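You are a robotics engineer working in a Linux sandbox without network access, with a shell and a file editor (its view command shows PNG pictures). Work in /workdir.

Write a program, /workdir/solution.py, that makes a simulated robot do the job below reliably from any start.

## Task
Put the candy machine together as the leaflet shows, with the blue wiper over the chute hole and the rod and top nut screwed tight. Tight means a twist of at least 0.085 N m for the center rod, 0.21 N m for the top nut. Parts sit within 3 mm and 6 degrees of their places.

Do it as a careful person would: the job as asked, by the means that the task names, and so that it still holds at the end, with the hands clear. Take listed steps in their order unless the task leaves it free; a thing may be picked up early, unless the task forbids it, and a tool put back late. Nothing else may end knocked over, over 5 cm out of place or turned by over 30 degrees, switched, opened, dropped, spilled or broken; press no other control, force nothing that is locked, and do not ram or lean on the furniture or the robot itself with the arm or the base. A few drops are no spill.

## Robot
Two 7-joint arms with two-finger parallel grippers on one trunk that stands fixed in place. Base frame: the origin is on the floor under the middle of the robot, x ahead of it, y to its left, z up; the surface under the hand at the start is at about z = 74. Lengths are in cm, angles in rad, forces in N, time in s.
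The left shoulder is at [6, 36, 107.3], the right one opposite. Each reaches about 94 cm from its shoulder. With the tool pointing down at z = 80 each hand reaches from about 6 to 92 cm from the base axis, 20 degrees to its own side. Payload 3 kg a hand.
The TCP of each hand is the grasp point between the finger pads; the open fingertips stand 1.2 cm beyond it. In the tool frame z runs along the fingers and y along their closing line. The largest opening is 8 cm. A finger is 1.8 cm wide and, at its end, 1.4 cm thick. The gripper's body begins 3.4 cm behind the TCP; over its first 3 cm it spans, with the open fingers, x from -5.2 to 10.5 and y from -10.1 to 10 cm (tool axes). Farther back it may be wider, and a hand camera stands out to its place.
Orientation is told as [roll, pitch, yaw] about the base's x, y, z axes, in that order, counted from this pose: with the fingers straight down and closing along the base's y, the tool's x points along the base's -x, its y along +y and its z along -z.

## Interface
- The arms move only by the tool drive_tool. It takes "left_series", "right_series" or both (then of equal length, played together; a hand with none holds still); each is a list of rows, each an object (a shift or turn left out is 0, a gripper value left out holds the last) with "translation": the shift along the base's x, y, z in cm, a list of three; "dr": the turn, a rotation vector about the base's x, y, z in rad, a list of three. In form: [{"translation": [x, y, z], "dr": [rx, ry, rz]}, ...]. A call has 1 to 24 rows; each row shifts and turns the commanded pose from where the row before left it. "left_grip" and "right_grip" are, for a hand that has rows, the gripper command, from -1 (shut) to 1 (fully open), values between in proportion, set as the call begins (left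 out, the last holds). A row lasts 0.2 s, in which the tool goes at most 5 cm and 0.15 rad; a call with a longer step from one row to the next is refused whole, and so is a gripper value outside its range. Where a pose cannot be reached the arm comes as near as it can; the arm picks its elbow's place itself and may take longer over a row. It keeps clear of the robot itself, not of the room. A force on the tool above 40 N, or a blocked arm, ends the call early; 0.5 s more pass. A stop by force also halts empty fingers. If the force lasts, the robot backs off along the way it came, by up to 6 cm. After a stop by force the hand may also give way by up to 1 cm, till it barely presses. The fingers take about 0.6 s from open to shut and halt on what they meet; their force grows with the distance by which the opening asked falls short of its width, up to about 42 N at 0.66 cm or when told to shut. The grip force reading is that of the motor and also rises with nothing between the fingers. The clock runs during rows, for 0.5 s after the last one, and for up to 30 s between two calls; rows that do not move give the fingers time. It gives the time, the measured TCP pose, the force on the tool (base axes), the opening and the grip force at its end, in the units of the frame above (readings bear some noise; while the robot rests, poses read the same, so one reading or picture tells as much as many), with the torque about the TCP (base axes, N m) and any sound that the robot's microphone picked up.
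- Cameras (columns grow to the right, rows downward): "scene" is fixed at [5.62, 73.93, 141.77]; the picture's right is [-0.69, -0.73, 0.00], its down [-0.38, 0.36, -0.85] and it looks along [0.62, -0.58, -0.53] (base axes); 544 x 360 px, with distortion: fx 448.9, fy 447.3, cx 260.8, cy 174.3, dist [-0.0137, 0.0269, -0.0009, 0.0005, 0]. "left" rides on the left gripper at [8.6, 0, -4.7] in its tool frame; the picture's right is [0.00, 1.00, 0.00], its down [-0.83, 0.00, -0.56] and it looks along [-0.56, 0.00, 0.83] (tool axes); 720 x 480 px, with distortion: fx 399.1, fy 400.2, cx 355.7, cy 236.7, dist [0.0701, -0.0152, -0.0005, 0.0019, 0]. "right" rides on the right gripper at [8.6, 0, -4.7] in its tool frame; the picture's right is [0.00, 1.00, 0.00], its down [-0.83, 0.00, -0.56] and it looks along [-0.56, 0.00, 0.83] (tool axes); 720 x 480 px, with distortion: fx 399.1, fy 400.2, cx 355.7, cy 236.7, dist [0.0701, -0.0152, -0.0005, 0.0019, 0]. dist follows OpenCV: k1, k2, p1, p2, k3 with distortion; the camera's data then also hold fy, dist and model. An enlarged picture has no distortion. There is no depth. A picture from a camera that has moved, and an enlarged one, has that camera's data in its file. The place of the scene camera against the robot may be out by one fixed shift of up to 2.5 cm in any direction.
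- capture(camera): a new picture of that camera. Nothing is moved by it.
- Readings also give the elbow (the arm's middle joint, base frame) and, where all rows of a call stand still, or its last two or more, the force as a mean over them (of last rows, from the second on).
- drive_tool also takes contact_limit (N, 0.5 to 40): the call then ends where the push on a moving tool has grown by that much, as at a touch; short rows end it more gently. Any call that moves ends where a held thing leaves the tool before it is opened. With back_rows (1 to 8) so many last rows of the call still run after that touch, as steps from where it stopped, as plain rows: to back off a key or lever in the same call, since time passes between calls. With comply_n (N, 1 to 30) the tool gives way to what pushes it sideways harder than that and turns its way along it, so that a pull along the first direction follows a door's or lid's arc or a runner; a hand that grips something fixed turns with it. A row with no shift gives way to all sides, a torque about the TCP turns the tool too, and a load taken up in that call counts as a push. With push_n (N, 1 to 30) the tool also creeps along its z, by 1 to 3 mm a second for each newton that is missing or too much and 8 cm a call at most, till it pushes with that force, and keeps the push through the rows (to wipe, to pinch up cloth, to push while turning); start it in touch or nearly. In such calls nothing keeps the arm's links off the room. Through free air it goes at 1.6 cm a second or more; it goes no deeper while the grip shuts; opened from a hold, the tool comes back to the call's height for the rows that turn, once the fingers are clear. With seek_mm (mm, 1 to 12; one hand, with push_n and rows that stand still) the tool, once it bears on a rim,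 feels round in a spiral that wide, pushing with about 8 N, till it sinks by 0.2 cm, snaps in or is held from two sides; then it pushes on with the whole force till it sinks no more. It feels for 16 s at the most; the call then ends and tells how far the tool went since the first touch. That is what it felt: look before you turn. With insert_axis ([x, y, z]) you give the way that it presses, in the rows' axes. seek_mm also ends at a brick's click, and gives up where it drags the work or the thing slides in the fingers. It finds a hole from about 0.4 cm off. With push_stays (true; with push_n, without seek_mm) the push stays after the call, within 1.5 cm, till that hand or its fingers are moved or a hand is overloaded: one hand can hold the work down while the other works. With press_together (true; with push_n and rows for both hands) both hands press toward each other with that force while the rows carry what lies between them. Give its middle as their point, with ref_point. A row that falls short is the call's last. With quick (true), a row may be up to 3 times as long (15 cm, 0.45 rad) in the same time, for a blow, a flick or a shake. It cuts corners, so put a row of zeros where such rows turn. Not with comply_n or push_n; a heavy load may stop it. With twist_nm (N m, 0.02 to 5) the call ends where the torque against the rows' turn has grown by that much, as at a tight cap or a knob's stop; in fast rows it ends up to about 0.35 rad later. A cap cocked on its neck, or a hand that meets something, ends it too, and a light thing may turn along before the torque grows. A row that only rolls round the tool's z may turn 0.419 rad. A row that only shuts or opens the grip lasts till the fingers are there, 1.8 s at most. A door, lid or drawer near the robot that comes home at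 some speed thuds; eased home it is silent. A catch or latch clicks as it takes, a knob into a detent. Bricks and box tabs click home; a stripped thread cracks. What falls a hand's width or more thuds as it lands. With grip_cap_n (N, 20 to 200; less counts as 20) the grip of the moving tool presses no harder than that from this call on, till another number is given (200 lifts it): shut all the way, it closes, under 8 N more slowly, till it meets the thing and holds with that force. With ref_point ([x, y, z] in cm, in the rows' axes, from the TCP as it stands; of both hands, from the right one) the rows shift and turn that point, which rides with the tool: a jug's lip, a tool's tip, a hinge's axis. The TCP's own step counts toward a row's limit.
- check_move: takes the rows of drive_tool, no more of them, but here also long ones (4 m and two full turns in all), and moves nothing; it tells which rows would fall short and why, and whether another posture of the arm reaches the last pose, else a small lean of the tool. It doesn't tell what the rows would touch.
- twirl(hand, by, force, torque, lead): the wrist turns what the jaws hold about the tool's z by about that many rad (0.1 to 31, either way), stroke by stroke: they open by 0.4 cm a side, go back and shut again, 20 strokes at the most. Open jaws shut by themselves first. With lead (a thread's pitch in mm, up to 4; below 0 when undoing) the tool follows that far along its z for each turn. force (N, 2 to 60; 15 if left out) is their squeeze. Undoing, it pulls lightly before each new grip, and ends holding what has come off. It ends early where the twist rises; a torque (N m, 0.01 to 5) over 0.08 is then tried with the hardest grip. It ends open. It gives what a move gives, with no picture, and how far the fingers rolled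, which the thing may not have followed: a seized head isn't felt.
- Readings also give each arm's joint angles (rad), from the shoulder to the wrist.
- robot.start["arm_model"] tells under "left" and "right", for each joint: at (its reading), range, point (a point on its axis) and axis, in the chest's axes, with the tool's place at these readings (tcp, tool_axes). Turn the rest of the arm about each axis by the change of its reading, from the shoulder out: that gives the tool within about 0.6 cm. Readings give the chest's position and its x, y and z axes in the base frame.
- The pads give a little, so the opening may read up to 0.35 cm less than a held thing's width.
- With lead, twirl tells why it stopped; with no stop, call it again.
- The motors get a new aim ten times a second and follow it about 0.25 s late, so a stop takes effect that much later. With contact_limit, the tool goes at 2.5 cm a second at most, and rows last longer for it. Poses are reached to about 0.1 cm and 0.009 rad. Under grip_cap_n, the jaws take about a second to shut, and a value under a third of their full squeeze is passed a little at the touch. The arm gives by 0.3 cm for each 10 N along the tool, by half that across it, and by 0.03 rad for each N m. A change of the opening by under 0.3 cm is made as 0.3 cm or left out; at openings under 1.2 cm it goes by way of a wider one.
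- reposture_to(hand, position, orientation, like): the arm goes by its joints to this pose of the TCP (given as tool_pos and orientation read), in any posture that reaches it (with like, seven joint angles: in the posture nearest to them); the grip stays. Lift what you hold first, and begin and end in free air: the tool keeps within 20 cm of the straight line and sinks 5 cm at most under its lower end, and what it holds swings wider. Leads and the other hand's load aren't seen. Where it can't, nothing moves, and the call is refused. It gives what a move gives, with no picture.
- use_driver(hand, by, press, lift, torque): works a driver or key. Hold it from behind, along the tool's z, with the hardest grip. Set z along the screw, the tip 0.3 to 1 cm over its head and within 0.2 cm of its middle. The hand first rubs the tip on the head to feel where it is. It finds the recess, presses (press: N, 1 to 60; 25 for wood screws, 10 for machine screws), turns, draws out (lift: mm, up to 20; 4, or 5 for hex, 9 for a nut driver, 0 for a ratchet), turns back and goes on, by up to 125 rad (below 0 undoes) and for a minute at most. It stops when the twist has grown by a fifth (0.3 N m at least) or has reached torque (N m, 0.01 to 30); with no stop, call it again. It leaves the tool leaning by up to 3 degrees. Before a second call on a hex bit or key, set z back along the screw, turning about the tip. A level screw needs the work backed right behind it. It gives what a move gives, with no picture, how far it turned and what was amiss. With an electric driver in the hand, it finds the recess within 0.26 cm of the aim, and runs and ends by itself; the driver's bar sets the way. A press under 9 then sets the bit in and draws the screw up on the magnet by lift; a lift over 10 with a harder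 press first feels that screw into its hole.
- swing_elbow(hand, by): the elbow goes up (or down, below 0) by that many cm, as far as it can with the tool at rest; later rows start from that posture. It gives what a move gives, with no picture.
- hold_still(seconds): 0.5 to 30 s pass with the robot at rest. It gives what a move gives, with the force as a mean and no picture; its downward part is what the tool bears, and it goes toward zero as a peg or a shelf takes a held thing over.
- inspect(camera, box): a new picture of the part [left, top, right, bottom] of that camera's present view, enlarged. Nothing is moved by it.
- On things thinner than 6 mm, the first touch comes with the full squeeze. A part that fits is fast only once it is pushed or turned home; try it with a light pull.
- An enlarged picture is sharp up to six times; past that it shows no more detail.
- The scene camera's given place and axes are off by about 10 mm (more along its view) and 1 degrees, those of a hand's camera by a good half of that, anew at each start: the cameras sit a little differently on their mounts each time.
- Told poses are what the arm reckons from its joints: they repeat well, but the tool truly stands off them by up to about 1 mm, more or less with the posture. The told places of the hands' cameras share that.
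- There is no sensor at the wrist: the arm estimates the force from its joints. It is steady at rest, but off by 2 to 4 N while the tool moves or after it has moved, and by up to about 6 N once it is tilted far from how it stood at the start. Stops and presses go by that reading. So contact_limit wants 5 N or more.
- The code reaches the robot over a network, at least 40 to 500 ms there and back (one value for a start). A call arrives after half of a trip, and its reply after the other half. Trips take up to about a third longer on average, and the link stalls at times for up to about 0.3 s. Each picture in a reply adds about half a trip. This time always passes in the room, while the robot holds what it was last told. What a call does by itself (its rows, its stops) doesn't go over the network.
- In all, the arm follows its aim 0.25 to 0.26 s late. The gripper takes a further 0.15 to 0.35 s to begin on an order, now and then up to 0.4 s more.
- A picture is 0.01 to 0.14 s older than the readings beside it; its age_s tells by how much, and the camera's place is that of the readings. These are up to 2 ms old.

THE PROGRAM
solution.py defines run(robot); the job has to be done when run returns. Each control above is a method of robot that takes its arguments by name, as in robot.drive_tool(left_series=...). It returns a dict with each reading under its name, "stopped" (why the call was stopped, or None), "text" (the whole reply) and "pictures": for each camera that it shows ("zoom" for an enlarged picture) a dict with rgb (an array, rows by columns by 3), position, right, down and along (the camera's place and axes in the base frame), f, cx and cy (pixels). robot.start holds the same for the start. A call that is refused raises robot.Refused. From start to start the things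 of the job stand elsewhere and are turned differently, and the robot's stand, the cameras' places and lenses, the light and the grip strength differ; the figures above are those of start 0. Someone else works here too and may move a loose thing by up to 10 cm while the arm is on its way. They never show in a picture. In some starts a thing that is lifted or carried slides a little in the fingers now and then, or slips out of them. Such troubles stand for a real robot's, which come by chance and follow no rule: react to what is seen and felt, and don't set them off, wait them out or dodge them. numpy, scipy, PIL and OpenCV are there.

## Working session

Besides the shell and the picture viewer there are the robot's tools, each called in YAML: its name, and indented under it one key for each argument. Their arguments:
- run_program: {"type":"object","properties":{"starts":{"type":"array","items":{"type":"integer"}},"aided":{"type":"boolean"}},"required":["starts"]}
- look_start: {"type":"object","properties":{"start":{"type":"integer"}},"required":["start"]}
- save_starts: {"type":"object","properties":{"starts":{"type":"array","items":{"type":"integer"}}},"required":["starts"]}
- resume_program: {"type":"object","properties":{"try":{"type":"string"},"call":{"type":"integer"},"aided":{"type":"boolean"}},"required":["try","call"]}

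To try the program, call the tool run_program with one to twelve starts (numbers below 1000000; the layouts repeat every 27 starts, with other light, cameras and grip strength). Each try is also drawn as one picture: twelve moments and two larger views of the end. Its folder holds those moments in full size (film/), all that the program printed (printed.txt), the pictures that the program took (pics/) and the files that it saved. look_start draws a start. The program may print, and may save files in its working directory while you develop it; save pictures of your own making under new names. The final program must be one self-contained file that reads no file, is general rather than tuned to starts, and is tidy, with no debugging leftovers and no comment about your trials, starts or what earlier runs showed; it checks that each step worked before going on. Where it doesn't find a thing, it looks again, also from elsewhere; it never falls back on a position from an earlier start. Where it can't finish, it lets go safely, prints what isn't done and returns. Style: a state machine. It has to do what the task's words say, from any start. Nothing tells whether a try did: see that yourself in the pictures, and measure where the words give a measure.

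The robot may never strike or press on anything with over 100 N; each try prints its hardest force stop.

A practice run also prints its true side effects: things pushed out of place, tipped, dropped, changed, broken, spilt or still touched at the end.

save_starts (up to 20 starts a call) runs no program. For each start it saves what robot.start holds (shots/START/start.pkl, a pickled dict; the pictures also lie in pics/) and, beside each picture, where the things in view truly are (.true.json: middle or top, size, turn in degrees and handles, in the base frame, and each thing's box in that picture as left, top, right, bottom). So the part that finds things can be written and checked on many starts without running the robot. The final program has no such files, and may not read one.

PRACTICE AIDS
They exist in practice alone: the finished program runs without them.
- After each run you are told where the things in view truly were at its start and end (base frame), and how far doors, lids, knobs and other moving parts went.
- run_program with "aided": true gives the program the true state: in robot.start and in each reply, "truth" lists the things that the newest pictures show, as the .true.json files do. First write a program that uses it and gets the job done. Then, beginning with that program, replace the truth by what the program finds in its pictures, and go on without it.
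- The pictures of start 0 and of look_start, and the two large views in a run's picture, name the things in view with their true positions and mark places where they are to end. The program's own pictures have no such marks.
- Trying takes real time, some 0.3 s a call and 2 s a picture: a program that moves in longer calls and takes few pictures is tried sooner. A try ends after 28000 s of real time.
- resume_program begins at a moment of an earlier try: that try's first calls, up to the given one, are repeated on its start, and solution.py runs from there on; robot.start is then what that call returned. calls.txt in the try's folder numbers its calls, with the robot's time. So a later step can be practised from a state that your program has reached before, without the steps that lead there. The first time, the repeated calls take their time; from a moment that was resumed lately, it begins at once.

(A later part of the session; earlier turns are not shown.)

```bash
cd /workdir; cat src/d_hand.py src/e_room.py
```

```text
# ---------------------------------------------------------------- the hands

DOWN = np.diag([-1.0, 1.0, -1.0])
CAMERA_SLANT = rad(34.25)
NOMINAL_MOUNT = pose([8.56, 0, -4.69], turn([0, -CAMERA_SLANT, 0]) @ turn(UP * np.pi / 2))
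PICTURE = np.array([720, 480])
WIDEST = 8.0
UPPER_ARM, FOREARM, FOREARM_KINK = 32.65, 39.27, rad(12.1)
WRIST_BACK, WRIST_ASIDE, WRIST_RANGE = 20.7, 8.8, rad(162)


def tool_pose(position, yaw=0.0, pitch=0.0):
    """The fingers point down; pitch leans the wrist away from the camera's side."""
    return pose(position, turn(UP * yaw) @ turn([0, pitch, 0]) @ DOWN)


def lean_and_yaw(T):
    """A tool's orientation as a turn about the upright, then a lean about a level axis."""
    lean = turn_onto(-UP, T[:3, 2])
    return turn_of(lean), bearing(-(lean.T @ T[:3, 0]))


class Trouble(Exception):
    """A step did not work out."""


class Hand:
    """One arm with its gripper and its camera. load is the part it holds, at pose hold in the tool frame."""

    def __init__(self, robot, side):
        self.robot, self.side = robot, side
        start = robot.start
        self.shoulder = np.add(start['chest position'], start['arm_model'][side]['point'][0])
        self.middle_yaw = rad(-45 if side == 'left' else 45)
        self.mount = NOMINAL_MOUNT
        self.load = self.hold = self.clasped = None
        self.lens = {key: start['pictures'][side][key] for key in ('f', 'cx', 'cy')}
        self.note(start)
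        self.pose = self.measured

    def note(self, reply):
        side = self.side
        rotation = Rotation.from_euler('xyz', reply[side + '_orientation']).as_matrix()
        self.measured = pose(reply[side + '_tool_pos'], rotation @ DOWN)
        self.width = reply[side + '_width']
        self.force = np.array(reply[side + '_force'])
        self.torque = np.array(reply[side + '_wrist_torque'])
        self.joints = np.array(reply[side + '_joint angles'])
        self.elbow = np.array(reply[side + '_elbow'])
        self.reply = reply
        return reply

    def take(self, part, place):
        self.load, self.hold, self.clasped = part, inverse(self.measured) @ place, self.width
        part.pose, part.placed = None, False

    def release(self):
        part, self.load = self.load, None
        part.pose = self.held_pose()
        return part

    def held_pose(self):
        return self.measured @ self.hold

    def tool_for(self, place):
        return place @ inverse(self.hold)

    def points(self):
        """Points of the hand and its load in the tool frame."""
        return np.concatenate([HAND_BODY, finger_points(self.width)] + ([apply(self.hold, self.load.points())] if self.load else []))

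    def own_move(self, control, **options):
        """Runs a control that chooses the tool's way by itself."""
        reply = self.note(getattr(self.robot, control)(hand=self.side, **options))
        self.pose = self.measured
        return reply

    def rows(self, path):
        """The rows for a path, in the steps that the robot resolves, and the pose at which they end."""
        rows, at = [], self.pose
        for T in path:
            shift, vector = np.round((T - at)[:3, 3], 2), np.round(turn_of(T @ inverse(at)), 4)
            rows.append({'translation': shift.tolist(), 'dr': vector.tolist()})
            at = pose(at[:3, 3] + shift, turn(vector) @ at[:3, :3])
        return rows, at

    def drive(self, path, **options):
        """Goes through the poses, a row each. Tells why it was stopped, if it was."""
        for first in range(0, len(path), 24):
            rows, end = self.rows(path[first:first + 24])
            reply = self.note(self.robot.drive_tool(**{self.side + '_series': rows}, **options))
            short = norm((self.measured - end)[:3, 3]) > 0.7 or norm(turn_of(self.measured @ inverse(end))) > 0.05
            stopped = reply['stopped'] or short and 'it fell short'
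            self.pose = self.measured if stopped else end
            if self.load and self.width < self.clasped - 0.5:
                raise Trouble(f'the {self.release().name} slipped out of the fingers')
            if stopped:
                return stopped
        return None

    def posture(self, poses):
        """With the elbow up: reach to spare, the wrist's bend, and its turn from the middle of its range."""
        z = poses[..., :3, 2]
        flange = poses[..., :3, 3] - WRIST_BACK * z - self.shoulder
        forearm = unit(flange)
        for _ in range(3):
            ahead = forearm + 0.35 * unit(flange)
            outward = unit(ahead - dot(ahead, z)[..., None] * z)
            wrist = flange - WRIST_ASIDE * outward
            reach = norm(wrist, axis=-1)
            cosine = (FOREARM ** 2 + reach ** 2 - UPPER_ARM ** 2) / (2 * FOREARM * reach)
            dip = np.arccos(np.clip(cosine, -1, 1)) - np.arcsin(wrist[..., 2] / reach) + FOREARM_KINK
            forearm = np.cos(dip)[..., None] * unit(wrist * [1, 1, 0]) - np.sin(dip)[..., None] * UP
        bend = np.arctan2(dot(forearm, outward), dot(forearm, z))
        yaw = np.arctan2(dot(outward, -poses[..., :3, 1]), dot(outward, -poses[..., :3, 0]))
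        return UPPER_ARM + FOREARM - reach, bend, wrap(yaw - self.middle_yaw)

    def ease(self, poses):
        """How far inside the arm's limits the poses lie, in about cm."""
        spare, bend, yaw = self.posture(poses)
        return np.min([spare, 1.6 + 4 * bend, 12 * (WRIST_RANGE - abs(yaw))], 0)

    def way(self, start, end, step=4.0, turn_step=0.13):
        """Poses on a straight line, turning the way round that the wrist allows."""
        (lean0, yaw0), (lean1, yaw1) = lean_and_yaw(start), lean_and_yaw(end)
        swing = wrap(bearing(end[:3, 3] - self.shoulder) - bearing(start[:3, 3] - self.shoulder))
        yaw = self.posture(end)[2] - self.posture(start)[2] + swing
        yaw += wrap(yaw1 - yaw0 - yaw)
        shift = end[:3, 3] - start[:3, 3]
        count = int(np.ceil(max(norm(shift) / step, np.hypot(abs(yaw), 1.3 * norm(lean1 - lean0)) / turn_step, 0.5)))
        return [pose(start[:3, 3] + share * shift,
                     turn(lean0 + share * (lean1 - lean0)) @ turn(UP * (yaw0 + share * yaw)) @ DOWN)
                for share in np.arange(1, count + 1) / count]

    def move(self, target, step=4.0, **options):
        return self.drive(self.way(self.pose, target, step), **options)

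    def shift(self, by, step=4.0, **options):
        return self.move(pose(by) @ self.pose, step, **options)

    def glide(self, target, point, **options):
        """Goes to a target in ever shorter legs, making up for how far friction holds a point of the tool aside."""
        approach = unit(target[:3, 3] - self.pose[:3, 3])
        distance = norm(target[:3, 3] - self.pose[:3, 3])
        offset = np.zeros(3)
        for left, step in ((1.5, 0.5), (0.8, 0.25), (0.35, 0.15), (0.0, 0.12)):
            if left < distance:
                aim = shifted(target, -left * approach)
                stopped = self.move(shifted(aim, offset), step, **options)
                if stopped:
                    return stopped
                offset += 0.8 * (apply(aim, point) - apply(self.measured, point)) * [1, 1, 0]
        return None

    def back_off(self, distance, **options):
        return self.move(self.pose @ lift(-distance), 1.0, **options)

    def feel_in(self):
        """Presses lightly down and feels round for the way in."""
        self.drive([self.pose] * 2, push_n=8, seek_mm=3, insert_axis=[0, 0, -1])
        self.pose = self.measured

    def set_width(self, width, **options):
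        command = float(np.clip(2 * width / WIDEST - 1, -1, 1))
        self.drive([self.pose], **{self.side + '_grip': command}, **options)

    def rest(self, seconds=0.5):
        self.note(self.robot.hold_still(seconds=seconds))

    def picture(self, box=None):
        if box is None:
            return self.robot.capture(camera=self.side)['pictures'][self.side]
        return self.robot.inspect(camera=self.side, box=[int(edge) for edge in box])['pictures']['zoom']

    def look(self, point=None, size=None, screens=()):
        """A view of everything, or an enlarged one of about size cm round a point."""
        self.rest()
        box = None
        if point is not None:
            x, y, z = apply(inverse(self.measured @ self.mount), point)
            f = self.lens['f'] / max(z, 1.0)
            half = np.clip(f * size / 2, 40, 240) * PICTURE / PICTURE[1]
            centre = np.clip([self.lens['cx'] + f * x, self.lens['cy'] + f * y], half, PICTURE - half)
            box = np.r_[centre - half, centre + half]
        return View(self.picture(box), self.measured @ self.mount, [(fingers_shape(self.width), self.measured), *screens])

    def can_follow(self, corners):
        """Asks the robot whether the tool can go through these poses."""
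        path = [T for a, b in itertools.pairwise([self.pose, *corners]) for T in self.way(a, b, 20, 0.5)]
        return 'fall short' not in self.robot.check_move(**{self.side + '_series': self.rows(path[:24])[0]})['text']

    def follow(self, corners):
        path = []
        for a, b in itertools.pairwise([self.pose, *corners]):
            if not np.allclose(a, b):
                path += self.way(a, b) + [b]
        return self.drive(path)

    def elbow_swing(self):
        """The angle by which the elbow is off its highest place."""
        axis = unit(apply(self.measured, -WRIST_BACK * UP) - self.shoulder)
        return abs(np.arcsin(unit(np.cross(axis, self.elbow - self.shoulder)) @ UP))

    def calibrate(self):
        """Finds how the camera sits on the hand from the finger pads in its pictures."""
        shapes, views = [], []
        for width, boxes in ((8, [(70, 340, 280, 480), (440, 340, 650, 480)]), (1.2, [(255, 340, 465, 480)]),
                             (4, [(200, 280, 520, 480)])):
            self.set_width(width)
            self.rest()
            for box in boxes:
                shapes.append(pads_shape(self.width))
                views.append(View(self.picture(box), NOMINAL_MOUNT))
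        rough = search(shapes[-1], np.eye(4), views[-1:], [1.6, 1.2, 1.8, 0.005, 0.005, 0.005], 20000, grain=0.5)
        fit = refine(shapes, rough.pose, views, (0.1, 0.06, 0.04, 0.02, 0.02), (2, 2, 2, 0.1, 0.1, 0.1))
        self.mount = inverse(fit.pose) @ NOMINAL_MOUNT
        return fit.support


# ---------------------------------------------------------------- the parts and the room that things take up

class Solid:
    """A box, or with two half sizes a cylinder, that tells how far points are from it."""

    def __init__(self, T, half, corners, rounding=0.0):
        self.into, self.half, self.rounding = inverse(T), np.array(half) - rounding, rounding
        self.corners = apply(T, corners)

    def distance(self, points):
        local = abs(apply(self.into, points))
        if len(self.half) == 2:
            local = np.stack([np.hypot(local[..., 0], local[..., 1]), local[..., 2]], -1)
        beyond = local - self.half
        return norm(np.maximum(beyond, 0), axis=-1) + np.minimum(beyond.max(-1), 0) - self.rounding


def drum(T, radius, z0, z1, rounding=0.0):
    half = (z1 - z0) / 2
    corners = [hoop(radius - rounding * (1 - np.cos(a)), side * (half - rounding * (1 - np.sin(a))), 0.5)
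               for side in (-1, 1) for a in (0, 0.5, 1)]
    return Solid(T @ lift(z0 + half), (radius, half), np.concatenate(corners), rounding)


def block(T, x0, x1, y0, y1, z0, z1):
    low, high = np.array([x0, y0, z0]), np.array([x1, y1, z1])
    half = (high - low) / 2
    return Solid(T @ pose(low + half), half, half * list(itertools.product((-1, 1), repeat=3)))


def grid(x0, x1, y0, y1, z0, z1, spacing=1.4):
    """Points on the faces of a box."""
    axes = [np.linspace(a, b, int(np.ceil(abs(b - a) / spacing)) + 1) for a, b in ((x0, x1), (y0, y1), (z0, z1))]
    points = np.array(list(itertools.product(*axes)))
    return points[(np.isclose(points, [x0, y0, z0]) | np.isclose(points, [x1, y1, z1])).any(1)]


def hoop(radius, z, spacing=1.5):
    corners = polygon(radius, max(6, int(2 * np.pi * radius / spacing)))
    return np.c_[corners, np.full(len(corners), z)]


HAND_BODY = np.concatenate([
    grid(-2, 2, -9.8, 9.8, -3.4, -3.4), grid(-2.7, 2.7, -10.3, 10.3, -6.5, -6.5, 1.8),
    grid(-3.2, 3.2, -10.3, 10.3, -10.5, -10.5, 3.3), grid(-5.2, -3, -1.7, 1.7, -8, -4.1, 2.0),
    [(x, y, z) for x, z in ((9.6, -4.6), (10.9, -6.4), (8.7, -8), (7.3, -6), (5, -7.5)) for y in (-1.3, 1.3)],
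    grid(-3.2, 3.2, -9, -9, -15, -11, 3.3),
    hoop(4.5, -11, 2.5), hoop(4.6, -16, 3), hoop(5.5, -21, 3), hoop(5.5, -27, 3)])


def finger_points(width):
    one = np.concatenate([grid(-0.87, 0.87, 0, 1.4, 1.22, 1.22, 0.9), grid(-1, 1, 1.5, 1.5, -0.5, -0.5),
                          grid(-1.05, 1.05, 2.6, 2.6, -2.4, -2.4)]) + [0, width / 2, 0]
    return np.r_[one, one * [1, -1, 1]]


Patch = namedtuple('Patch', 'colour radius centre')
Grip = namedtuple('Grip', 'width z force')
Thread = namedtuple('Thread', 'length twist')
THREAD_PITCH = 0.1


@dataclass(eq=False)
class Part:
    """What is known of a part beforehand, and where it was last seen.

    patch: the spot of colour that it shows. drums: the room that it takes up.
    seat: its place in the machine's frame. turns: how many like positions it has
    in a full turn, 0 if it is round. stops: the heights at which it is held still
    and looked at on its way down. gate: the height at which its close fit begins.
    thread: how far it is screwed down, and with what twist (N m). under: the grip
    for when it lies upside down.
    """
    name: str
    shape: Shape
    patch: Patch
    drums: list
    grip: Grip
    seat: np.ndarray
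    turns: int
    stops: tuple
    gate: float
    thread: Thread = None
    under: Grip = None
    pose: np.ndarray = None
    placed: bool = False
    tight: bool = False

    def done(self):
        return self.placed and (self.tight or not self.thread)

    def on_post(self):
        return self.seat[0, 3] == 0

    def upside_down(self):
        return lean_of(self.pose) > rad(120)

    def grip_now(self):
        return self.under if self.under and self.upside_down() else self.grip

    def solids(self):
        return [drum(self.pose, *size) for size in self.drums]

    def points(self):
        return np.concatenate([hoop(radius, z) for radius, z0, z1, *_ in self.drums
                               for z in np.linspace(max(z0, 0), z1, int((z1 - z0) / 3) + 2)])

    def middle(self):
        return apply(self.pose, self.shape.middle)

    def size(self):
        return max(2 * self.shape.radius, self.shape.height)


def list_parts():
    """The parts in the leaflet's order."""
    steel = (-0.18, 0.44, -0.05)
    return [
        Part('gear', gear_shape(), Patch((-0.16, 0.44, -1.5), 2.3, (0, 0, 0.9)), [(2.45, 0, 0.8), (1.3, 0, 2.8)],
             Grip(2.2, 3.1, 40), lift(7.0), 6, (17.0,), SQUARE_Z),
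        Part('wheel', wheel_shape(), Patch((-0.18, 0.45, 0.3), 4.3, (0, 0, 1.1)), [(4.4, 0, 1.1), (1.86, 0, 2.4)],
             Grip(3.7, 2.7, 40), lift(7.8), 6, (17.0,), 9.8),
        Part('wiper', wiper_shape(), Patch((-0.82, 0.92, -0.47), 2.6, (2.2, 0, 0.4)), [(4.4, 0, 0.25), (1.3, 0, 1.7)],
             Grip(2.6, 1.9, 40), lift(10.2), 1, (17.0,), SQUARE_Z),
        Part('rod', rod_shape(), Patch(steel, 0.5, (0, 0, 9.3)), [(0.7, 0, 8.6), (0.3, 0, 10.9)],
             Grip(1.4, 7.9, 40), lift(SQUARE_Z), 0, (16.0,), POST_Z, Thread(0.6, 0.15)),
        Part('globe', globe_shape(), Patch((-0.12, 0.23, 0.0), 6.3, (0, 0, 5)), [(6.6, -1.3, 10.1, 5.6), (2.7, 9, 11.15)],
             Grip(5.4, 11.3, 25), lift(LEDGE_Z), 0, (25.5, 12.5), RIM_Z),
        Part('lid', lid_shape(), Patch((0.84, 0.29, -1.0), 2.8, (0, 0, 1.3)), [(2.9, 0, 1.6)],
             Grip(5.8, 1.8, 25), lift(20.1), 0, (26.5,), 22.8),
        Part('nut', nut_shape(), Patch(steel, 1.3, (0, 0, 1.4)), [(1.4, 0, 2.3)],
             Grip(2.8, 1.85, 40), lift(21.7), 0, (25.5,), 22.8, Thread(0.6, 0.3), Grip(2.8, 0.35, 40)),
        Part('dish', dish_shape(), Patch(steel, 2.6, (0, 0, 1.7)), [(2.7, 0, 2.0)],
             Grip(5.4, 2.3, 20), pose([SEAT_X, 0, 0.95]), 0, (7.5,), 1.3)]


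BOARD_Z = 0.9
AMPLE = 3.0


def carried(poses, points):
    return points @ np.swapaxes(poses[..., :3, :3], -1, -2) + poses[..., None, :3, 3]


class Room:
    """Where the machine, the leaflet and the parts are."""

    def __init__(self):
        self.machine = self.frame = None
        self.leaflet = []
        self.parts = list_parts()
        self.extras = []
        self.bounds = (-25.0, 20.0, -56.0, 56.0)

    @property
    def table(self):
        return self.machine[2, 3]

    def part(self, name):
        return next(part for part in self.parts if part.name == name)

    def put_machine(self, T):
        """Notes where the base stands; what sits in it goes along."""
        for part in self.parts:
            if part.placed:
                part.pose = T @ inverse(self.machine) @ part.pose
        self.machine = T

    def before(self, part):
        """The room as it will be when all that comes before a part is in its seat."""
        room = copy.copy(self)
        count = self.parts.index(part)
        room.parts = [replace(other, pose=self.machine @ other.seat) for other in self.parts[:count]] + self.parts[count:]
        return room

    def put_leaflet(self, T, half_width):
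        leaning = T @ pose(rotation=turn([0, -LEAFLET_LEAN, 0]))
        self.leaflet = [block(leaning, -1.5, 0.1, -half_width, half_width, 0, 30.3),
                        block(T, -15.5, -7, -half_width, half_width, 0, 12), block(T, -7, -3, -half_width, half_width, 0, 5)]

    def put_table(self, T):
        """Notes the frame in which the table's bounds are told; till the leaflet is seen, all behind the base counts as it."""
        self.frame = levelled(T)
        self.put_leaflet(self.frame @ pose([-9, 0, 0]), 40)

    def solids(self, without=None):
        T = self.machine
        solids = [drum(T, 6.2, 0, 1.0), drum(T, 5.8, 0, RIM_Z), drum(T, 0.5, 0, POST_Z),
                  block(T, 0, 12.8, -3.4, 3.4, 0, 1.3), block(T, 0, 6.45, -1.7, 1.7, 0, 5.5),
                  block(T, -2.2, 2.2, 0, 7.6, 2.7, 5.4), *self.leaflet, *self.extras]
        for part in self.parts:
            if part is not without and part.pose is not None:
                solids += part.solids()
        return solids

    def walls(self):
        """Whatever lies behind the table and beside it counts as a wall."""
        back, front, left, right = self.bounds
        return [block(self.frame, *ground, 0, 100) for ground in (
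            (back - 40, back, left, right), (back, front, left - 40, left), (back, front, right, right + 40))]

    def clearance(self, poses, points, without=None, floor=BOARD_Z):
        """For each pose, how far the points that ride with it stay from everything."""
        world = carried(poses, points)
        least = np.minimum(world[..., 2].min(-1) - self.table - floor, AMPLE)
        centres, extent = world.mean(-2), norm(points - points.mean(0), axis=1).max()
        for solid in self.solids(without) + self.walls():
            near = solid.distance(centres) < extent + AMPLE
            least[near] = np.minimum(least[near], solid.distance(world[near]).min(-1))
        return least

    def screens(self, without=None):
        """What may hide a thing from a camera."""
        return [(MACHINE, self.machine)] + [(part.shape, part.pose) for part in self.parts
                                            if part is not without and part.pose is not None]
```

```bash
cd /workdir; cat src/f_plan.py src/g_find.py
```

```text
# ---------------------------------------------------------------- planning

YAWS = rad(np.arange(0, 360, 15))
PITCHES = rad([-50, -40, -35, -30, -20, -10, 0, 10, 20, 30, 40, 50, 57])
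STANDOFF = 6.0
CARRY_Z = 13.5
STROKE_STEP = 0.14

Option = namedtuple('Option', 'cost hand tool detail', defaults=[None])


def ranked(options):
    return sorted((option for option in options if np.isfinite(option.cost)), key=lambda option: option.cost)


def penalty(value, least, enough):
    """Nothing from enough on, 1 at least, and endless below that."""
    return np.where(value < least, np.inf, (np.maximum(enough - value, 0) / (enough - least)) ** 2)


def backed_off(tools, distance=STANDOFF):
    return tools @ lift(-distance)


def arm_cost(hand, poses, leeway=0.0):
    """Grows near the arm's limits, and as the wrist straightens, which makes the elbow wander."""
    return penalty(hand.ease(poses), 0.8 - leeway, 3.5) + (np.maximum(0.6 - hand.posture(poses)[1], 0) / 0.2) ** 2


def lane_cost(hand, room, tools, heights=(), without=None, floor=BOARD_Z, leeway=0.0):
    """The cost of tool poses that are come to along the fingers, and are also raised by the heights."""
    lane = np.array([*(backed_off(tools, share * STANDOFF) for share in (0, 0.5, 1)),
                     *(shifted(tools, height * UP) for height in heights)])
    cost = arm_cost(hand, lane, leeway).max(0)
    fair = np.isfinite(cost)
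    cost[fair] += 2 * penalty(room.clearance(lane[:, fair], HAND_BODY, without, floor).min(0), 0.4 - leeway, 1.8)
    return cost


def opening_for(grip):
    return min(grip.width + 1.8, WIDEST)


def pick_cost(hand, room, part, tools):
    cost = lane_cost(hand, room, tools, (1.5,), part) + 0.1 * abs(hand.posture(tools)[2])
    fair = np.isfinite(cost)
    tools = tools[fair]
    ground = np.clip(apply(part.pose, part.points())[:, 2].min() - room.table, 0, BOARD_Z)
    fingers = room.clearance(tools, finger_points(opening_for(part.grip_now())), part, ground - 0.2)
    own = np.min([solid.distance(carried(tools, HAND_BODY)).min(-1) for solid in part.solids()], 0)
    cost[fair] += penalty(fingers, 0.25, 0.5) + penalty(own, 0.25, 0.6)
    return cost


def place_cost(hand, room, part, holds, leeway=0.0):
    """The cost of tool poses, given in the part's frame, with the part in its seat."""
    tools = room.machine @ part.seat @ holds
    rise = part.stops[0] - part.seat[2, 3] if part.on_post() else 1.0
    slant = np.arccos(-(tools @ NOMINAL_MOUNT)[..., 2, 2])
    return lane_cost(hand, room, tools, (rise / 2, rise), part, 0.0, leeway) + (np.maximum(slant - rad(40), 0) / rad(30)) ** 2


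def seatings(part):
    """The turns about its axis at which a part may be seated, as indices into YAWS."""
    return np.arange(0, len(YAWS), len(YAWS) // (part.turns or len(YAWS)))


def misfit(part, yaws):
    """Endless where the fingers would close on the corners of the gear's hub."""
    return np.where((part.name == 'gear') & (abs(wrap(yaws, np.pi / 3)) > 0.01), np.inf, 0.0)


def plan_grasps(hands, room, part):
    """Grasps that suit both where the part lies and its seat, best first."""
    grasps = []
    for hand, higher in itertools.product(hands, (0.0, 0.3, 0.6)):
        if higher and (part.grip.z > 3 or any(grasp.cost < 3 * higher for grasp in grasps)):
            continue
        holds = np.array([[tool_pose(UP * (part.grip.z + higher), yaw, pitch) for pitch in PITCHES] for yaw in YAWS])
        seated = place_cost(hand, room, part, holds)
        cost = np.min([np.roll(seated, -k, 0) for k in seatings(part)], 0)
        cost += (PITCHES / rad(30)) ** 2 + 3 * higher + misfit(part, YAWS)[:, None]
        fair = np.isfinite(cost)
        tools = part.pose @ holds[fair]
        grasps += [Option(c, hand, tool) for c, tool in zip(cost[fair] + pick_cost(hand, room, part, tools), tools)]
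    return ranked(grasps)


def plan_any_grasps(hands, room, part):
    """Grasps that only have to get a part out from where it lies, best first."""
    grip = part.grip_now()
    side = lift(grip.z) @ pose(rotation=turn([np.pi * (grip is part.under), 0, 0]))
    yaws, pitches, rolls = np.array(list(itertools.product(
        rad(np.arange(0, 360, 7.5)), rad(np.arange(-30, 41, 10)), rad([0, -8, 8, -15, 15])))).T
    tools = part.pose @ side @ np.array([tool_pose((0, 0, 0), yaw, pitch) @ pose(rotation=turn([roll, 0, 0]))
                                        for yaw, pitch, roll in zip(yaws, pitches, rolls)])
    awkward = (pitches / rad(30)) ** 2 + (rolls / rad(12)) ** 2 + misfit(part, yaws)
    return ranked(Option(cost, hand, tool) for hand in hands
                  for cost, tool in zip(awkward + pick_cost(hand, room, part, tools), tools))


def plan_meetings(giver, taker, room):
    """Tool poses at which the giver offers its load, best first; the detail is the taker's tool pose."""
    part = giver.load
    towards = bearing(taker.shoulder - giver.shoulder)
    closing = inverse(giver.hold)[:3, 1]
    places = np.array([pose(apply(room.frame, [ahead, side, height]), turn_onto(UP, heading(towards + slew))) @ spin(roll)
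                       for ahead, side, height in itertools.product((13, 6), range(-24, 25, 12), (20, 30))
                       for slew in rad([0, -25, 25]) for roll in YAWS[::3]])
    offers = places @ inverse(giver.hold)
    costs = lane_cost(giver, room, offers, floor=4.0) + 0.2 * abs(giver.posture(offers)[2]) + 0.1 * (places[:, 2, 3] - room.table)
    meetings = []
    for half_turn in (0, np.pi):
        takes = places @ tool_pose(UP * part.grip.z, bearing(closing) + half_turn)
        total = costs + lane_cost(taker, room, takes, floor=4.0) + 0.2 * abs(taker.posture(takes)[2])
        meetings += [Option(cost, giver, offer, take) for cost, offer, take in zip(total, offers, takes)]
    return ranked(meetings)


def plan_rests(hand, room, spots):
    """Tool poses that stand the load upright on free spots, best first. Each spot comes with a cost."""
    part = hand.load
    rests = []
    for cost, spot in spots:
        places = np.array([pose(spot + BOARD_Z * UP) @ spin(yaw) for yaw in YAWS])
        room_round = room.before(part).clearance(places[:1], part.points() + AMPLE * UP, floor=-AMPLE)
        if min(room_round[0], room.clearance(places[:1], part.points(), floor=-AMPLE)[0]) < AMPLE:
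            continue
        tools = hand.tool_for(places)
        costs = cost + lane_cost(hand, room.before(part), tools, (3,)) + lane_cost(hand, room, tools, (3,))
        rests.append(Option(costs.min(), hand, tools[costs.argmin()]))
    return ranked(rests)


def plan_strokes(hands, room, part):
    """Grasps from which a part on the post can be turned clockwise, best first; the detail is by how many steps."""
    strokes = []
    yaws = -np.arange(0, 4 * np.pi, STROKE_STEP)
    axis = pose(apply(part.pose, part.grip.z * UP))
    for hand, pitch in itertools.product(hands, rad([0, -8, -16, -24])):
        tools = axis @ np.array([tool_pose((0, 0, 0), yaw, pitch) for yaw in yaws])
        costs = lane_cost(hand, room, tools, without=part)
        for steps in (24, 18, 13, 9):
            worst = np.lib.stride_tricks.sliding_window_view(costs, steps + 1).max(1)
            strokes.append(Option(worst.min() + (pitch / rad(12)) ** 2 + 48 / steps, hand, tools[worst.argmin()], steps))
    return ranked(strokes)


def plan_route(hand, room, target):
    """Legs of a way to the target that keeps clear of everything, or None."""
    start, points = hand.pose, hand.points()
    ends = np.array([start, target])
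    lowest = carried(ends, points)[..., 2].min(1)
    far = norm((target - start)[:2, 3]) > 15
    needed = np.maximum(room.table + CARRY_Z - lowest, 0) * far
    end_clearance, end_ease = room.clearance(ends, points), hand.ease(ends)
    for rise, pull in sorted(itertools.product((None, 0, 4, 8, 12, 17, 23), (0, 5, 11, 20)),
                             key=lambda way: (-3 if way[0] is None else way[0]) + 1.5 * way[1]):
        heights = ends[:, 2, 3] + needed
        if rise is not None:
            heights[:] = heights.max() + rise
        inward = unit((hand.shoulder - ends[:, :3, 3]) * [1, 1, 0])
        corners = [start, *shifted(ends, pull * inward + (heights - ends[:, 2, 3])[:, None] * UP), target]
        path = np.array([T for a, b in itertools.pairwise(corners) for T in hand.way(a, b, 1.5, 0.15)])
        gone = norm(path[:, None, :3, 3] - ends[:, :3, 3], axis=-1)
        if (hand.ease(path) < min(0.8, end_ease.min() - 0.1)).any():
            continue
        wanted = np.minimum((end_clearance - 0.25 + 0.15 * gone).min(1), 2.0)
        if (room.clearance(path, points) >= wanted).all():
            return corners[1:]
    return None


def plan_views(hands, room, point, distance, slant, unlike=(), part=None):
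    """Tool poses whose camera looks at a point, best first; for a part, with nothing in the way.

    slant is the wanted angle of the sight from straight down; unlike holds camera
    places that the new one should differ from.
    """
    slants = rad(np.arange(0, 71, 10))
    found = []
    for hand in hands:
        tools = np.array([[tool_pose((0, 0, 0), yaw, CAMERA_SLANT - s) for s in slants] for yaw in YAWS])
        cameras = tools @ hand.mount
        back = -cameras[..., :3, 2]
        tools = shifted(tools, point + distance * back - cameras[..., :3, 3])
        cost = 2 * arm_cost(hand, tools) + ((slants - slant) / rad(20)) ** 2
        cost += 0.25 * abs(hand.posture(tools)[2] - hand.posture(hand.pose)[2])
        cost += 0.01 * norm(tools[..., :3, 3] - hand.pose[:3, 3], axis=-1)
        for eye in unlike:
            cost += 3 * penalty(norm(back - unit(eye - point), axis=-1), 0.2, 0.7)
        fair = np.isfinite(cost)
        tools, back, cost = tools[fair], back[fair], cost[fair]
        cost += penalty(room.clearance(tools, hand.points(), floor=CARRY_Z - 2), 1.8, 3.0)
        if part is not None:
            sight = point + back[:, None] * np.linspace(3, distance, 14)[:, None]
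            cost += 3 * penalty(np.min([solid.distance(sight).min(1) for solid in room.solids(part)], 0), 0, 2.5)
        found += [Option(c, hand, tool) for c, tool in zip(cost, tools)]
    return ranked(found)


# ---------------------------------------------------------------- finding things by their colour

CELL = 0.25


class Chart:
    """A level grid in some frame, onto which views are laid as if all lay at one height."""

    def __init__(self, frame, x0, x1, y0, y1):
        self.frame = frame
        x, y = np.meshgrid(np.arange(x0, x1, CELL), np.arange(y0, y1, CELL), indexing='ij')
        self.cells = np.stack([x, y, 0 * x], -1)

    def laid(self, view, layer, height):
        """A layer of the view's size as it lies on the grid."""
        pixels = view.project(apply(self.frame @ lift(height), self.cells)).astype(np.float32)
        return cv2.remap(layer.astype(np.float32), pixels, None, cv2.INTER_LINEAR)


def ring_mean(values, inner, outer):
    reach = int(outer / CELL) + 1
    distance = CELL * np.hypot(*np.mgrid[-reach:reach + 1, -reach:reach + 1])
    kernel = ((distance >= inner) & (distance <= outer)).astype(np.float32)
    return cv2.filter2D(values, -1, kernel / kernel.sum(), borderType=cv2.BORDER_CONSTANT)


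def machine_guesses(view, table):
    """Poses of the machine that the red in a view suggests."""
    chart = Chart(lift(table), 15, 105, -85, 85)
    red = np.clip((view.tones[..., 0] - 0.3) / 0.3, 0, 1) * view.free()
    layers = [chart.laid(view, red, z) for z in (0.6, 4.5, 9)]
    score = sum(ring_mean(layer, 0, 5.6) for layer in layers) / 3
    if score.max() < 0.5:
        return []
    centre = chart.cells.reshape(-1, 3)[score.argmax()] + table * UP
    tongue = ring_mean(layers[0], 0, 3.0)
    yaws = bearing(view.eye - centre) + rad(np.arange(-110, 111, 2))
    cells = np.round(((centre + SEAT_X * np.array([heading(yaw) for yaw in yaws])) - chart.cells[0, 0]) / CELL)
    red = tongue[tuple(np.clip(cells[:, :2].astype(int), 0, np.array(tongue.shape) - 1).T)]
    return [pose(centre) @ spin(yaws[np.convolve(red, np.hanning(15), 'same').argmax()])]


def unlike_wood(view):
    return ((view.tones / [0.08, 0.13, 0.5]) ** 2).sum(-1)


def tinted(view, colour):
    """For each pixel, how much more it is like a colour than like wood."""
    colour = np.array(colour)
    off = (((view.tones - colour) / (0.25 * abs(colour) + [0.1, 0.1, 0.4])) ** 2).sum(-1)
    return 1 / (1 + np.exp(np.minimum(off - np.minimum(unlike_wood(view), 7), 30)))


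def table_bounds(room, views):
    """How far the table is seen to reach from the machine: back, front, left and right."""
    chart = Chart(room.frame, -45, 45, -90, 90)
    frees = [view.free(solid.corners for solid in room.solids()) for view in views]
    seen = sum(chart.laid(view, free, 0) for view, free in zip(views, frees))
    blueness = sum(chart.laid(view, free * view.tones[..., 1], 0) for view, free in zip(views, frees))
    blueness = np.where(seen > 0.5, blueness / np.maximum(seen, 0.5), np.nan)
    x, y = chart.cells[:, 0, 0], chart.cells[0, :, 1]
    bounds = []
    for places, lines in ((x, blueness[:, abs(y) < 50]), (y, blueness[abs(x) < 18].T)):
        profile = np.array([np.nanpercentile(line, 20) if np.isfinite(line).sum() > 20 else 9 for line in lines])
        for outward in (-1, 1):
            before = np.maximum(np.roll(profile, 4 * outward), np.median(profile[abs(places) < 20]))
            edges = (profile > before + 0.09) & (outward * places > 16)
            bounds.append(outward * float(abs(places[edges]).min(initial=places[-1])))
    return tuple(bounds)


def patches(room, views, part, radius, height, count=4):
    """Scores and places, best first, of patches of the part's colour and size on the table."""
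    chart = Chart(room.frame, *room.bounds)
    hulls = [solid.corners for solid in room.solids(part)]
    low, high = np.reshape(room.bounds, (2, 2)).T
    total, weight = 0.0, 0.25
    for view in views:
        ground = apply(inverse(room.frame), view.at_height(np.mgrid[:view.size[0], :view.size[1]].T, room.table))
        free = view.free(hulls) * ((ground[..., :2] > low + 0.5) & (ground[..., :2] < high - 0.5)).all(-1)
        tint = tinted(view, part.patch.colour)
        layers = (tint * free, np.maximum(tint, 0.7 * (unlike_wood(view) > 7)) * free, free)
        tint, alien, free = (chart.laid(view, layer, height) for layer in layers)
        seen = ring_mean(free, 0, radius)
        score = ring_mean(tint, 0, radius) / np.maximum(seen, 0.3)
        for inner, outer, share in ((radius + 0.5, radius + 1.7, 0.7), (radius + 1.7, radius + 5, 0.2)):
            score -= share * ring_mean(alien, inner, outer) / np.maximum(ring_mean(free, inner, outer), 0.3)
        total, weight = total + seen * score, weight + seen
    score, found = total / weight, []
    while len(found) < count and score.max() > 0.1:
        best = chart.cells.reshape(-1, 3)[score.argmax()]
        found.append((float(score.max()), apply(room.frame, best + height * UP)))
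        score[norm(chart.cells - best, axis=-1) < radius + 2] = 0
    return found


def plain_spots(room, views, radius):
    """Places on the table, each with a cost that grows where its colour is uneven, as on a board's edge."""
    chart = Chart(room.frame, *room.bounds)
    frees = [view.free() for view in views]
    seen = sum(chart.laid(view, free, BOARD_Z / 2) for view, free in zip(views, frees))
    tones = sum(chart.laid(view, free[..., None] * view.tones / [0.03, 0.03, 0.08], BOARD_Z / 2)
                for view, free in zip(views, frees)) / np.maximum(seen, 0.5)[..., None]
    uneven = (ring_mean(tones ** 2, 0, radius) - ring_mean(tones, 0, radius) ** 2).sum(-1)
    cost = np.where(ring_mean(seen.clip(max=1), 0, radius + 4) > 0.97, uneven, np.inf)
    cost[chart.cells[..., 0] < -3] = np.inf
    cells, cost = chart.cells[::12, ::12].reshape(-1, 3), cost[::12, ::12].ravel()
    return [(cost[i], apply(room.frame, cells[i])) for i in cost.argsort()[:80] if np.isfinite(cost[i])]


def resting(room, part, point, rotation):
    """The pose of a part that lies so turned with its patch over a point."""
    T = pose(rotation=rotation)
    shift = point - apply(T, part.patch.centre)
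    shift[2] = room.table + BOARD_Z / 2 - apply(T, part.points())[:, 2].min()
    return pose(shift) @ T


def recognise(room, part, point, views):
    """The best fit of a part round a patch: lying flat or leaning, upright or upside down."""
    yaws = np.arange(12) * np.pi / 6 if part.turns == 1 else [0.0]
    spread = (1.0, 1.0, 0.6, 0.16, 0.16, np.pi / len(yaws) / part.turns if part.turns else 0.001)
    leans = [0.32 * heading(a) for a in np.arange(7) * 2 * np.pi / 7]
    fits = []
    for flip, tilts in itertools.product((0, np.pi), ([0 * UP], leans)):
        guesses = [resting(room, part, point, turn(tilt) @ turn(UP * yaw) @ turn([flip, 0, 0]))
                   for tilt in tilts for yaw in yaws]
        fit = search_among(part.shape, guesses, views, spread)
        fits.append(refine(part.shape, fit.pose, views, (0.15, 0.08)))
        if fits[-1].support > 0.82 and part.name != 'nut':
            break
    return best_fit(fits)
```

```bash
cd /workdir; cat src/h_crew.py src/i_work.py
```

```text
# ---------------------------------------------------------------- moving and looking about

TABLE_GUESS = 74.0


class Crew:
    """Both hands in the room: takes them from place to place and lets them look."""

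    def __init__(self, robot):
        self.robot = robot
        self.hands = [Hand(robot, 'left'), Hand(robot, 'right')]
        self.room = Room()
        self.overview = []

    def other(self, hand):
        return self.hands[hand is self.hands[0]]

    def free_hands(self):
        return [hand for hand in self.hands if not hand.load]

    def home(self, hand, yaw=rad(25)):
        side = np.sign(hand.shoulder[1])
        return tool_pose(hand.shoulder + [35, -2 * side, 5], -side * yaw, 0.2)

    def park(self, hand):
        if norm((hand.pose - self.home(hand))[:3, 3]) > 1 and not self.go(hand, self.home(hand)):
            raise Trouble(f'no way leads the {hand.side} hand home')

    def go(self, hand, target):
        """Takes a hand to a pose by a free way; tells whether there was one."""
        corners = [target] if self.room.machine is None else plan_route(hand, self.room, target)
        if corners is None or not hand.can_follow(corners):
            return False
        stopped = hand.follow(corners)
        if stopped:
            raise Trouble(f'the {hand.side} hand was stopped on its way: {stopped}')
        if hand.elbow_swing() > rad(20) and hand.posture(target)[1] > 0.5:
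            hand.own_move('swing_elbow', by=20)
            hand.move(target)
        return True

    def go_to_best(self, options):
        """Goes to the first of the planned tool poses that can be reached, with the other hand out of the way."""
        for option in options[:12]:
            self.park(self.other(option.hand))
            if self.go(option.hand, option.tool):
                return option
        raise Trouble('no way leads to the next place')

    def face(self, point, distance, slant, unlike=(), part=None, hands=None):
        """Brings a camera to look at a point and gives its hand."""
        return self.go_to_best(plan_views(hands or self.free_hands(), self.room, point, distance, slant, unlike, part)).hand

    def put_machine(self, T):
        self.room.put_machine(levelled(T))
        if not self.overview:
            self.room.put_table(T)

    def find_machine(self):
        for yaw, hand in itertools.product(rad([25, -15, 60, -50]), self.free_hands()):
            if self.go(hand, self.home(hand, yaw)):
                if any(self.measure_machine(guess) for guess in machine_guesses(hand.look(), TABLE_GUESS)):
                    return
        raise Trouble('the base is nowhere to be seen')

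    def measure_machine(self, guess):
        """Looks closely at what may be the base; tells whether it was."""
        self.put_machine(guess)
        hand = self.face(apply(guess, [2, 0, 6]), 42, rad(30))
        guess = (machine_guesses(hand.look(), TABLE_GUESS) or [guess])[0]
        views = [hand.look(apply(guess, [2, 0, 6]), 24)]
        fit = search(MACHINE, guess, views, (2, 2, 2, 0.02, 0.02, 0.2), 8000, grain=1.5)
        if fit.support < 0.4:
            return False
        self.put_machine(fit.pose)
        middle = apply(fit.pose, [2, 0, 7])
        distance = 34 if self.room.part('rod').placed else 24
        views.append(self.face(middle, distance, rad(30), [views[0].eye]).look(middle, 20))
        fit = refine(MACHINE, self.room.machine, views, (0.5, 0.3, 0.15, 0.08), (2, 2, 2, 0.002, 0.002, 0.2))
        self.put_machine(fit.pose)
        return fit.support > 0.45

    def wide_view(self, point, unlike=()):
        return self.face(point, 38, rad(20), unlike).look(screens=self.room.screens()[:1])

    def sweep(self, sides=(38, 15, -15, -38), ahead=3.0):
        """Wide views of the table at these places beside the machine."""
        return [self.wide_view(apply(self.room.frame, [ahead, side, 0])) for side in sides]

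    def survey(self):
        """Finds the leaflet, the table's bounds and, as far as they show, the parts."""
        room = self.room
        views = self.sweep()
        fit = search(leaflet_shape(), room.frame @ pose([-10.5, 0, 0]), views, (2, 15, 0.1, 0.002, 0.002, 0.1), 8000,
                     grain=2.5, axes=room.frame[:3, :3])
        if fit.support > 0.45:
            room.put_leaflet(levelled(shifted(fit.pose, (room.table - fit.pose[2, 3]) * UP)), LEAFLET_HALF + 0.3)
        room.bounds = table_bounds(room, views)
        self.overview = views
        for name in ('globe', 'lid', 'dish', 'wheel', 'wiper', 'gear', 'rod', 'nut'):
            self.find_part(room.part(name), views)

    def close_views(self, part, point, count):
        """Enlarged views of a place from several sides."""
        views = []
        for _ in range(count):
            hand = self.face(point, 22 + part.size(), rad(30), [view.eye for view in views], part)
            views.append(hand.look(point, part.size() + 3.5, self.room.screens(part)))
        return views

    def find_part(self, part, wide_views):
        """Looks closely at the likely patches; tells whether one of them was the part."""
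        part.pose = None
        for _, point in patches(self.room, wide_views, part, part.patch.radius, part.patch.centre[2] + 0.7):
            middle = apply(resting(self.room, part, point, np.eye(3)), part.shape.middle)
            fit = recognise(self.room, part, point, self.close_views(part, middle, 2))
            if fit.support > 0.55:
                part.pose = fit.pose
                return True
        return False

    def find_again(self, part, last_seen):
        """Looks for a part round where it was, then all over the table, then from other places."""
        if last_seen is not None:
            point = last_seen * [1, 1, 0] + self.room.table * UP
            views = [self.wide_view(point)]
            views.append(self.wide_view(point, [views[0].eye]))
            if self.find_part(part, views):
                return
        if not (self.find_part(part, self.sweep()) or self.find_part(part, self.sweep((-45, -25, 0, 25, 45), -6))):
            raise Trouble(f'the {part.name} is nowhere to be seen')


# ---------------------------------------------------------------- handling the parts

TOUCH = 7.0
HARDEST = 200
SLIDE = np.array([0.4, 0.04, 0.4, 0.02, 0.15, 0.05])


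class Worker(Crew):
    """Picks parts up, fits them and screws them down."""

    def reach_round(self, part, grasps):
        """Brings open fingers round a part by the best grasp that can be reached, and gives that grasp."""
        if not grasps:
            raise Trouble(f'no grasp suits the {part.name}')
        for hand in self.hands:
            if any(grasp.hand is hand for grasp in grasps[:12]):
                hand.set_width(opening_for(part.grip_now()))
        grasp = self.go_to_best([grasp._replace(tool=backed_off(grasp.tool)) for grasp in grasps])
        hand, tool = grasp.hand, backed_off(grasp.tool, -STANDOFF)
        view = hand.look(part.middle(), part.size() + 2, self.room.screens(part))
        fit = refine(part.shape, part.pose, [view], spread=(0.1, 0.1, 0.05, 0.02, 0.02, 0.05))
        if fit.support < 0.5:
            raise Trouble(f'the {part.name} is no longer where it was')
        tool[:3, 3] = apply(fit.pose @ inverse(part.pose), tool[:3, 3])
        part.pose = fit.pose
        if hand.glide(tool, np.zeros(3), contact_limit=TOUCH) and norm((hand.measured - tool)[:3, 3]) > 0.5:
            raise Trouble(f'the hand touched something on its way to the {part.name}')
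        return grasp

    def clasp(self, hand, part, grip):
        hand.set_width(0, grip_cap_n=grip.force)
        if abs(hand.width - grip.width + 0.1) > 0.4:
            raise Trouble(f'the fingers missed the {part.name}')

    def pick(self, part, grasps):
        hand = self.reach_round(part, grasps).hand
        self.clasp(hand, part, part.grip_now())
        hand.take(part, part.pose)
        self.lift_clear(hand)
        self.sight_load(hand)
        return hand

    def lift_clear(self, hand):
        """Lifts the load off the table, or off the post if it is round that."""
        part = hand.load
        x, y, z = apply(inverse(self.room.machine), hand.held_pose()[:3, 3])
        if np.hypot(x, y) < 5:
            hand.shift(max(part.stops[0] - z, 0) * UP, 0.5, contact_limit=15)
        else:
            hand.shift((2.5 if part.name == 'rod' else 1.5) * UP, 0.3, contact_limit=15)
            hand.move(shifted(backed_off(hand.pose, 3), UP), 1.0)

    def sight_load(self, hand):
        """Finds how the part sits in the fingers."""
        part, axes = hand.load, hand.measured[:3, :3]
        view = hand.look(apply(hand.held_pose(), part.shape.middle), part.size() + 1.5)
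        fit = search(part.shape, hand.held_pose(), [view], SLIDE, 1500, grain=0.5, axes=axes)
        if fit.support < 0.7:
            wider = search(part.shape, hand.held_pose(), [view], (1.2, 0.2, 1.2, 0.25, 0.5, 0.2), 12000, grain=0.7, axes=axes)
            fit = wider if wider.support > fit.support + 0.03 else fit
        if fit.support < 0.45:
            raise Trouble(f'the {part.name} is not in the fingers as it should be')
        hand.hold = inverse(hand.measured) @ fit.pose

    def sight_machine(self, hand, part):
        """Measures the machine anew round a part's close fit from where the hand is, so that the camera's errors cancel."""
        room = self.room
        screens = room.screens()[1:] + ([(hand.load.shape, hand.held_pose())] if hand.load else [])
        views = [hand.look(apply(room.machine, [2, 0, 7]), 20, screens),
                 hand.look(apply(room.machine, [part.seat[0, 3], 0, part.gate - 0.7]), 2 * part.shape.radius + 3, screens)]
        shapes = [MACHINE, FITTED_ROD if part.gate > POST_Z else MACHINE]
        fit = refine(shapes, room.machine, views, (0.3, 0.15, 0.08, 0.05), (0.3, 0.3, 0.1, 0.002, 0.002, 0.02))
        if fit.support < 0.4:
            raise Trouble('the base is no longer where it was')
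        room.put_machine(levelled(fit.pose, part.gate))

    def tool_over(self, hand, seat, height):
        """The tool's pose with its load at a height over a seat; beside the post it comes in along the fingers."""
        part = hand.load
        upright = height if part.on_post() else min(height, part.gate + 0.3)
        tool = hand.tool_for(self.room.machine @ lift(upright - seat[2, 3]) @ seat)
        return backed_off(tool, (height - upright) / max(-tool[2, 2], 0.5))

    def carry(self, hand):
        """Takes the load over its seat, and gives the seat as turned for that."""
        part = hand.load
        turnings = np.array([spin(yaw) for yaw in YAWS[seatings(part)]])
        costs = place_cost(hand, self.room, part, turnings @ inverse(hand.hold), leeway=0.35)
        return self.go_to_best(ranked(Option(cost, hand, self.tool_over(hand, seat, part.stops[0]), seat)
                                      for cost, seat in zip(costs, part.seat @ turnings))).detail

    def aim(self, hand, seat, height):
        """Holds the load at a height over its seat and measures both."""
        if hand.move(self.tool_over(hand, seat, height), 0.5, contact_limit=TOUCH):
            raise Trouble(f'the {hand.load.name} touched something over its seat')
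        self.sight_load(hand)
        self.sight_machine(hand, hand.load)

    def lower(self, hand, seat):
        """Lowers the load into its seat, or onto its thread; tells whether it got there."""
        part = hand.load
        end = seat[2, 3] + (part.thread.length if part.thread else 0)

        def gap():
            return hand.held_pose()[2, 3] - self.room.table - end

        stopped = hand.glide(self.tool_over(hand, seat, part.gate + 0.3), hand.hold[:3, 3], contact_limit=TOUCH)
        if stopped and gap() > part.gate - end + 0.4:
            return False
        stopped = stopped or hand.shift(-min(0.7, gap() - 0.1) * UP, 0.1, contact_limit=TOUCH)
        for _ in range(3):
            if not stopped and gap() > 0.4:
                stopped = hand.shift(-(gap() - 0.2) * UP, 0.3, contact_limit=TOUCH)
            if not stopped:
                hand.shift(-(gap() + 0.6) * UP, 0.05, contact_limit=TOUCH)
            before = gap()
            if before < 0.2:
                return True
            hand.feel_in()
            stopped = None
            if gap() > before - 0.15:
                break
        return gap() < 0.2

    def let_go(self, hand):
        hand.release()
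        hand.set_width(min(hand.width + 1.2, WIDEST))
        hand.back_off(STANDOFF)

    def pass_over(self, giver):
        """Hands a load that is held from below to the other hand, and gives that hand."""
        taker, part = self.other(giver), giver.load
        taker.set_width(opening_for(part.grip))
        meeting = self.go_to_best(plan_meetings(giver, taker, self.room))
        planned = meeting.tool @ giver.hold
        self.sight_load(giver)
        tool = giver.held_pose() @ inverse(planned) @ meeting.detail
        if not self.go(taker, backed_off(tool)) or taker.glide(tool, np.zeros(3), contact_limit=TOUCH):
            raise Trouble(f'the {taker.side} hand did not get round the {part.name}')
        self.clasp(taker, part, part.grip)
        place = giver.held_pose()
        self.let_go(giver)
        taker.take(part, place)
        self.sight_load(taker)
        return taker

    def set_down(self, hand):
        """Stands the load on a free spot of the table."""
        part = hand.load
        rests = plan_rests(hand, self.room, plain_spots(self.room, self.overview, part.shape.radius + 1.5))
        self.go_to_best([rest._replace(tool=shifted(rest.tool, 3 * UP)) for rest in rests])
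        hand.shift(-2.6 * UP, 0.4, contact_limit=TOUCH) or hand.shift(-2.2 * UP, 0.1, contact_limit=TOUCH)
        self.let_go(hand)

    def screw(self, part):
        """Turns a part down its thread stroke by stroke, till two strokes in a row meet its twist. Gives the hand."""
        stroke = self.reach_round(part, plan_strokes(self.hands, self.room, part))
        hand, start = stroke.hand, stroke.hand.pose
        angles = STROKE_STEP * np.arange(stroke.detail + 1)
        level = np.array([pose(start[:3, 3], turn(-angle * UP) @ start[:3, :3]) for angle in angles])
        travel = np.clip(part.pose[2, 3] - self.room.table - part.seat[2, 3], 0, part.thread.length)
        lead = THREAD_PITCH / (2 * np.pi)
        turned, firm = 0.0, 0
        while firm < 2 and turned * lead < travel + 0.4:
            sunk = np.minimum((turned + angles) * lead, travel)
            self.clasp(hand, part, part.grip._replace(force=HARDEST))
            stopped = hand.drive(shifted(level, -sunk[:, None] * UP)[1:], twist_nm=part.thread.twist)
            steps = norm(turn_of(level @ inverse(hand.pose)), axis=1).argmin()
            hand.set_width(part.grip.width + 1.0)
            hand.drive(shifted(level[steps::-1], -sunk[steps] * UP))
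            turned += max(angles[steps], 1.0)
            firm = firm + 1 if stopped and 'torque' in stopped else 0
        hand.back_off(STANDOFF)
        part.pose, part.tight = shifted(part.pose, -travel * UP), firm == 2
        return hand

    def seat_error(self, hand, part):
        """Looks how far a part is from its seat: aside, above, and in angle."""
        room = self.room
        self.sight_machine(hand, part)
        view = hand.look(part.middle(), part.size() + 2, room.screens(part))
        fit = refine(part.shape, part.pose, [view], spread=(0.2, 0.2, 0.3, 0.05, 0.05, 0.1))
        if fit.support < 0.45:
            raise Trouble(f'the {part.name} is not seen in its seat')
        part.pose = fit.pose
        off = inverse(room.machine @ part.seat) @ fit.pose
        twist = abs(wrap(bearing(off[:3, 0]), 2 * np.pi / part.turns)) if part.turns else 0.0
        return norm(off[:2, 3]), off[2, 3], max(lean_of(off), twist)

    def withdraw(self, hand):
        """Takes a hand away from whatever it was at, with its load if it still has one."""
        hand.pose = hand.measured
        if hand.load:
            hand.set_width(0)
            self.lift_clear(hand)
        elif self.room.machine is not None and self.room.clearance(hand.pose[None], hand.points())[0] < AMPLE:
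            hand.set_width(min(hand.width + 1.5, WIDEST))
            hand.back_off(STANDOFF, contact_limit=2 * TOUCH)
```

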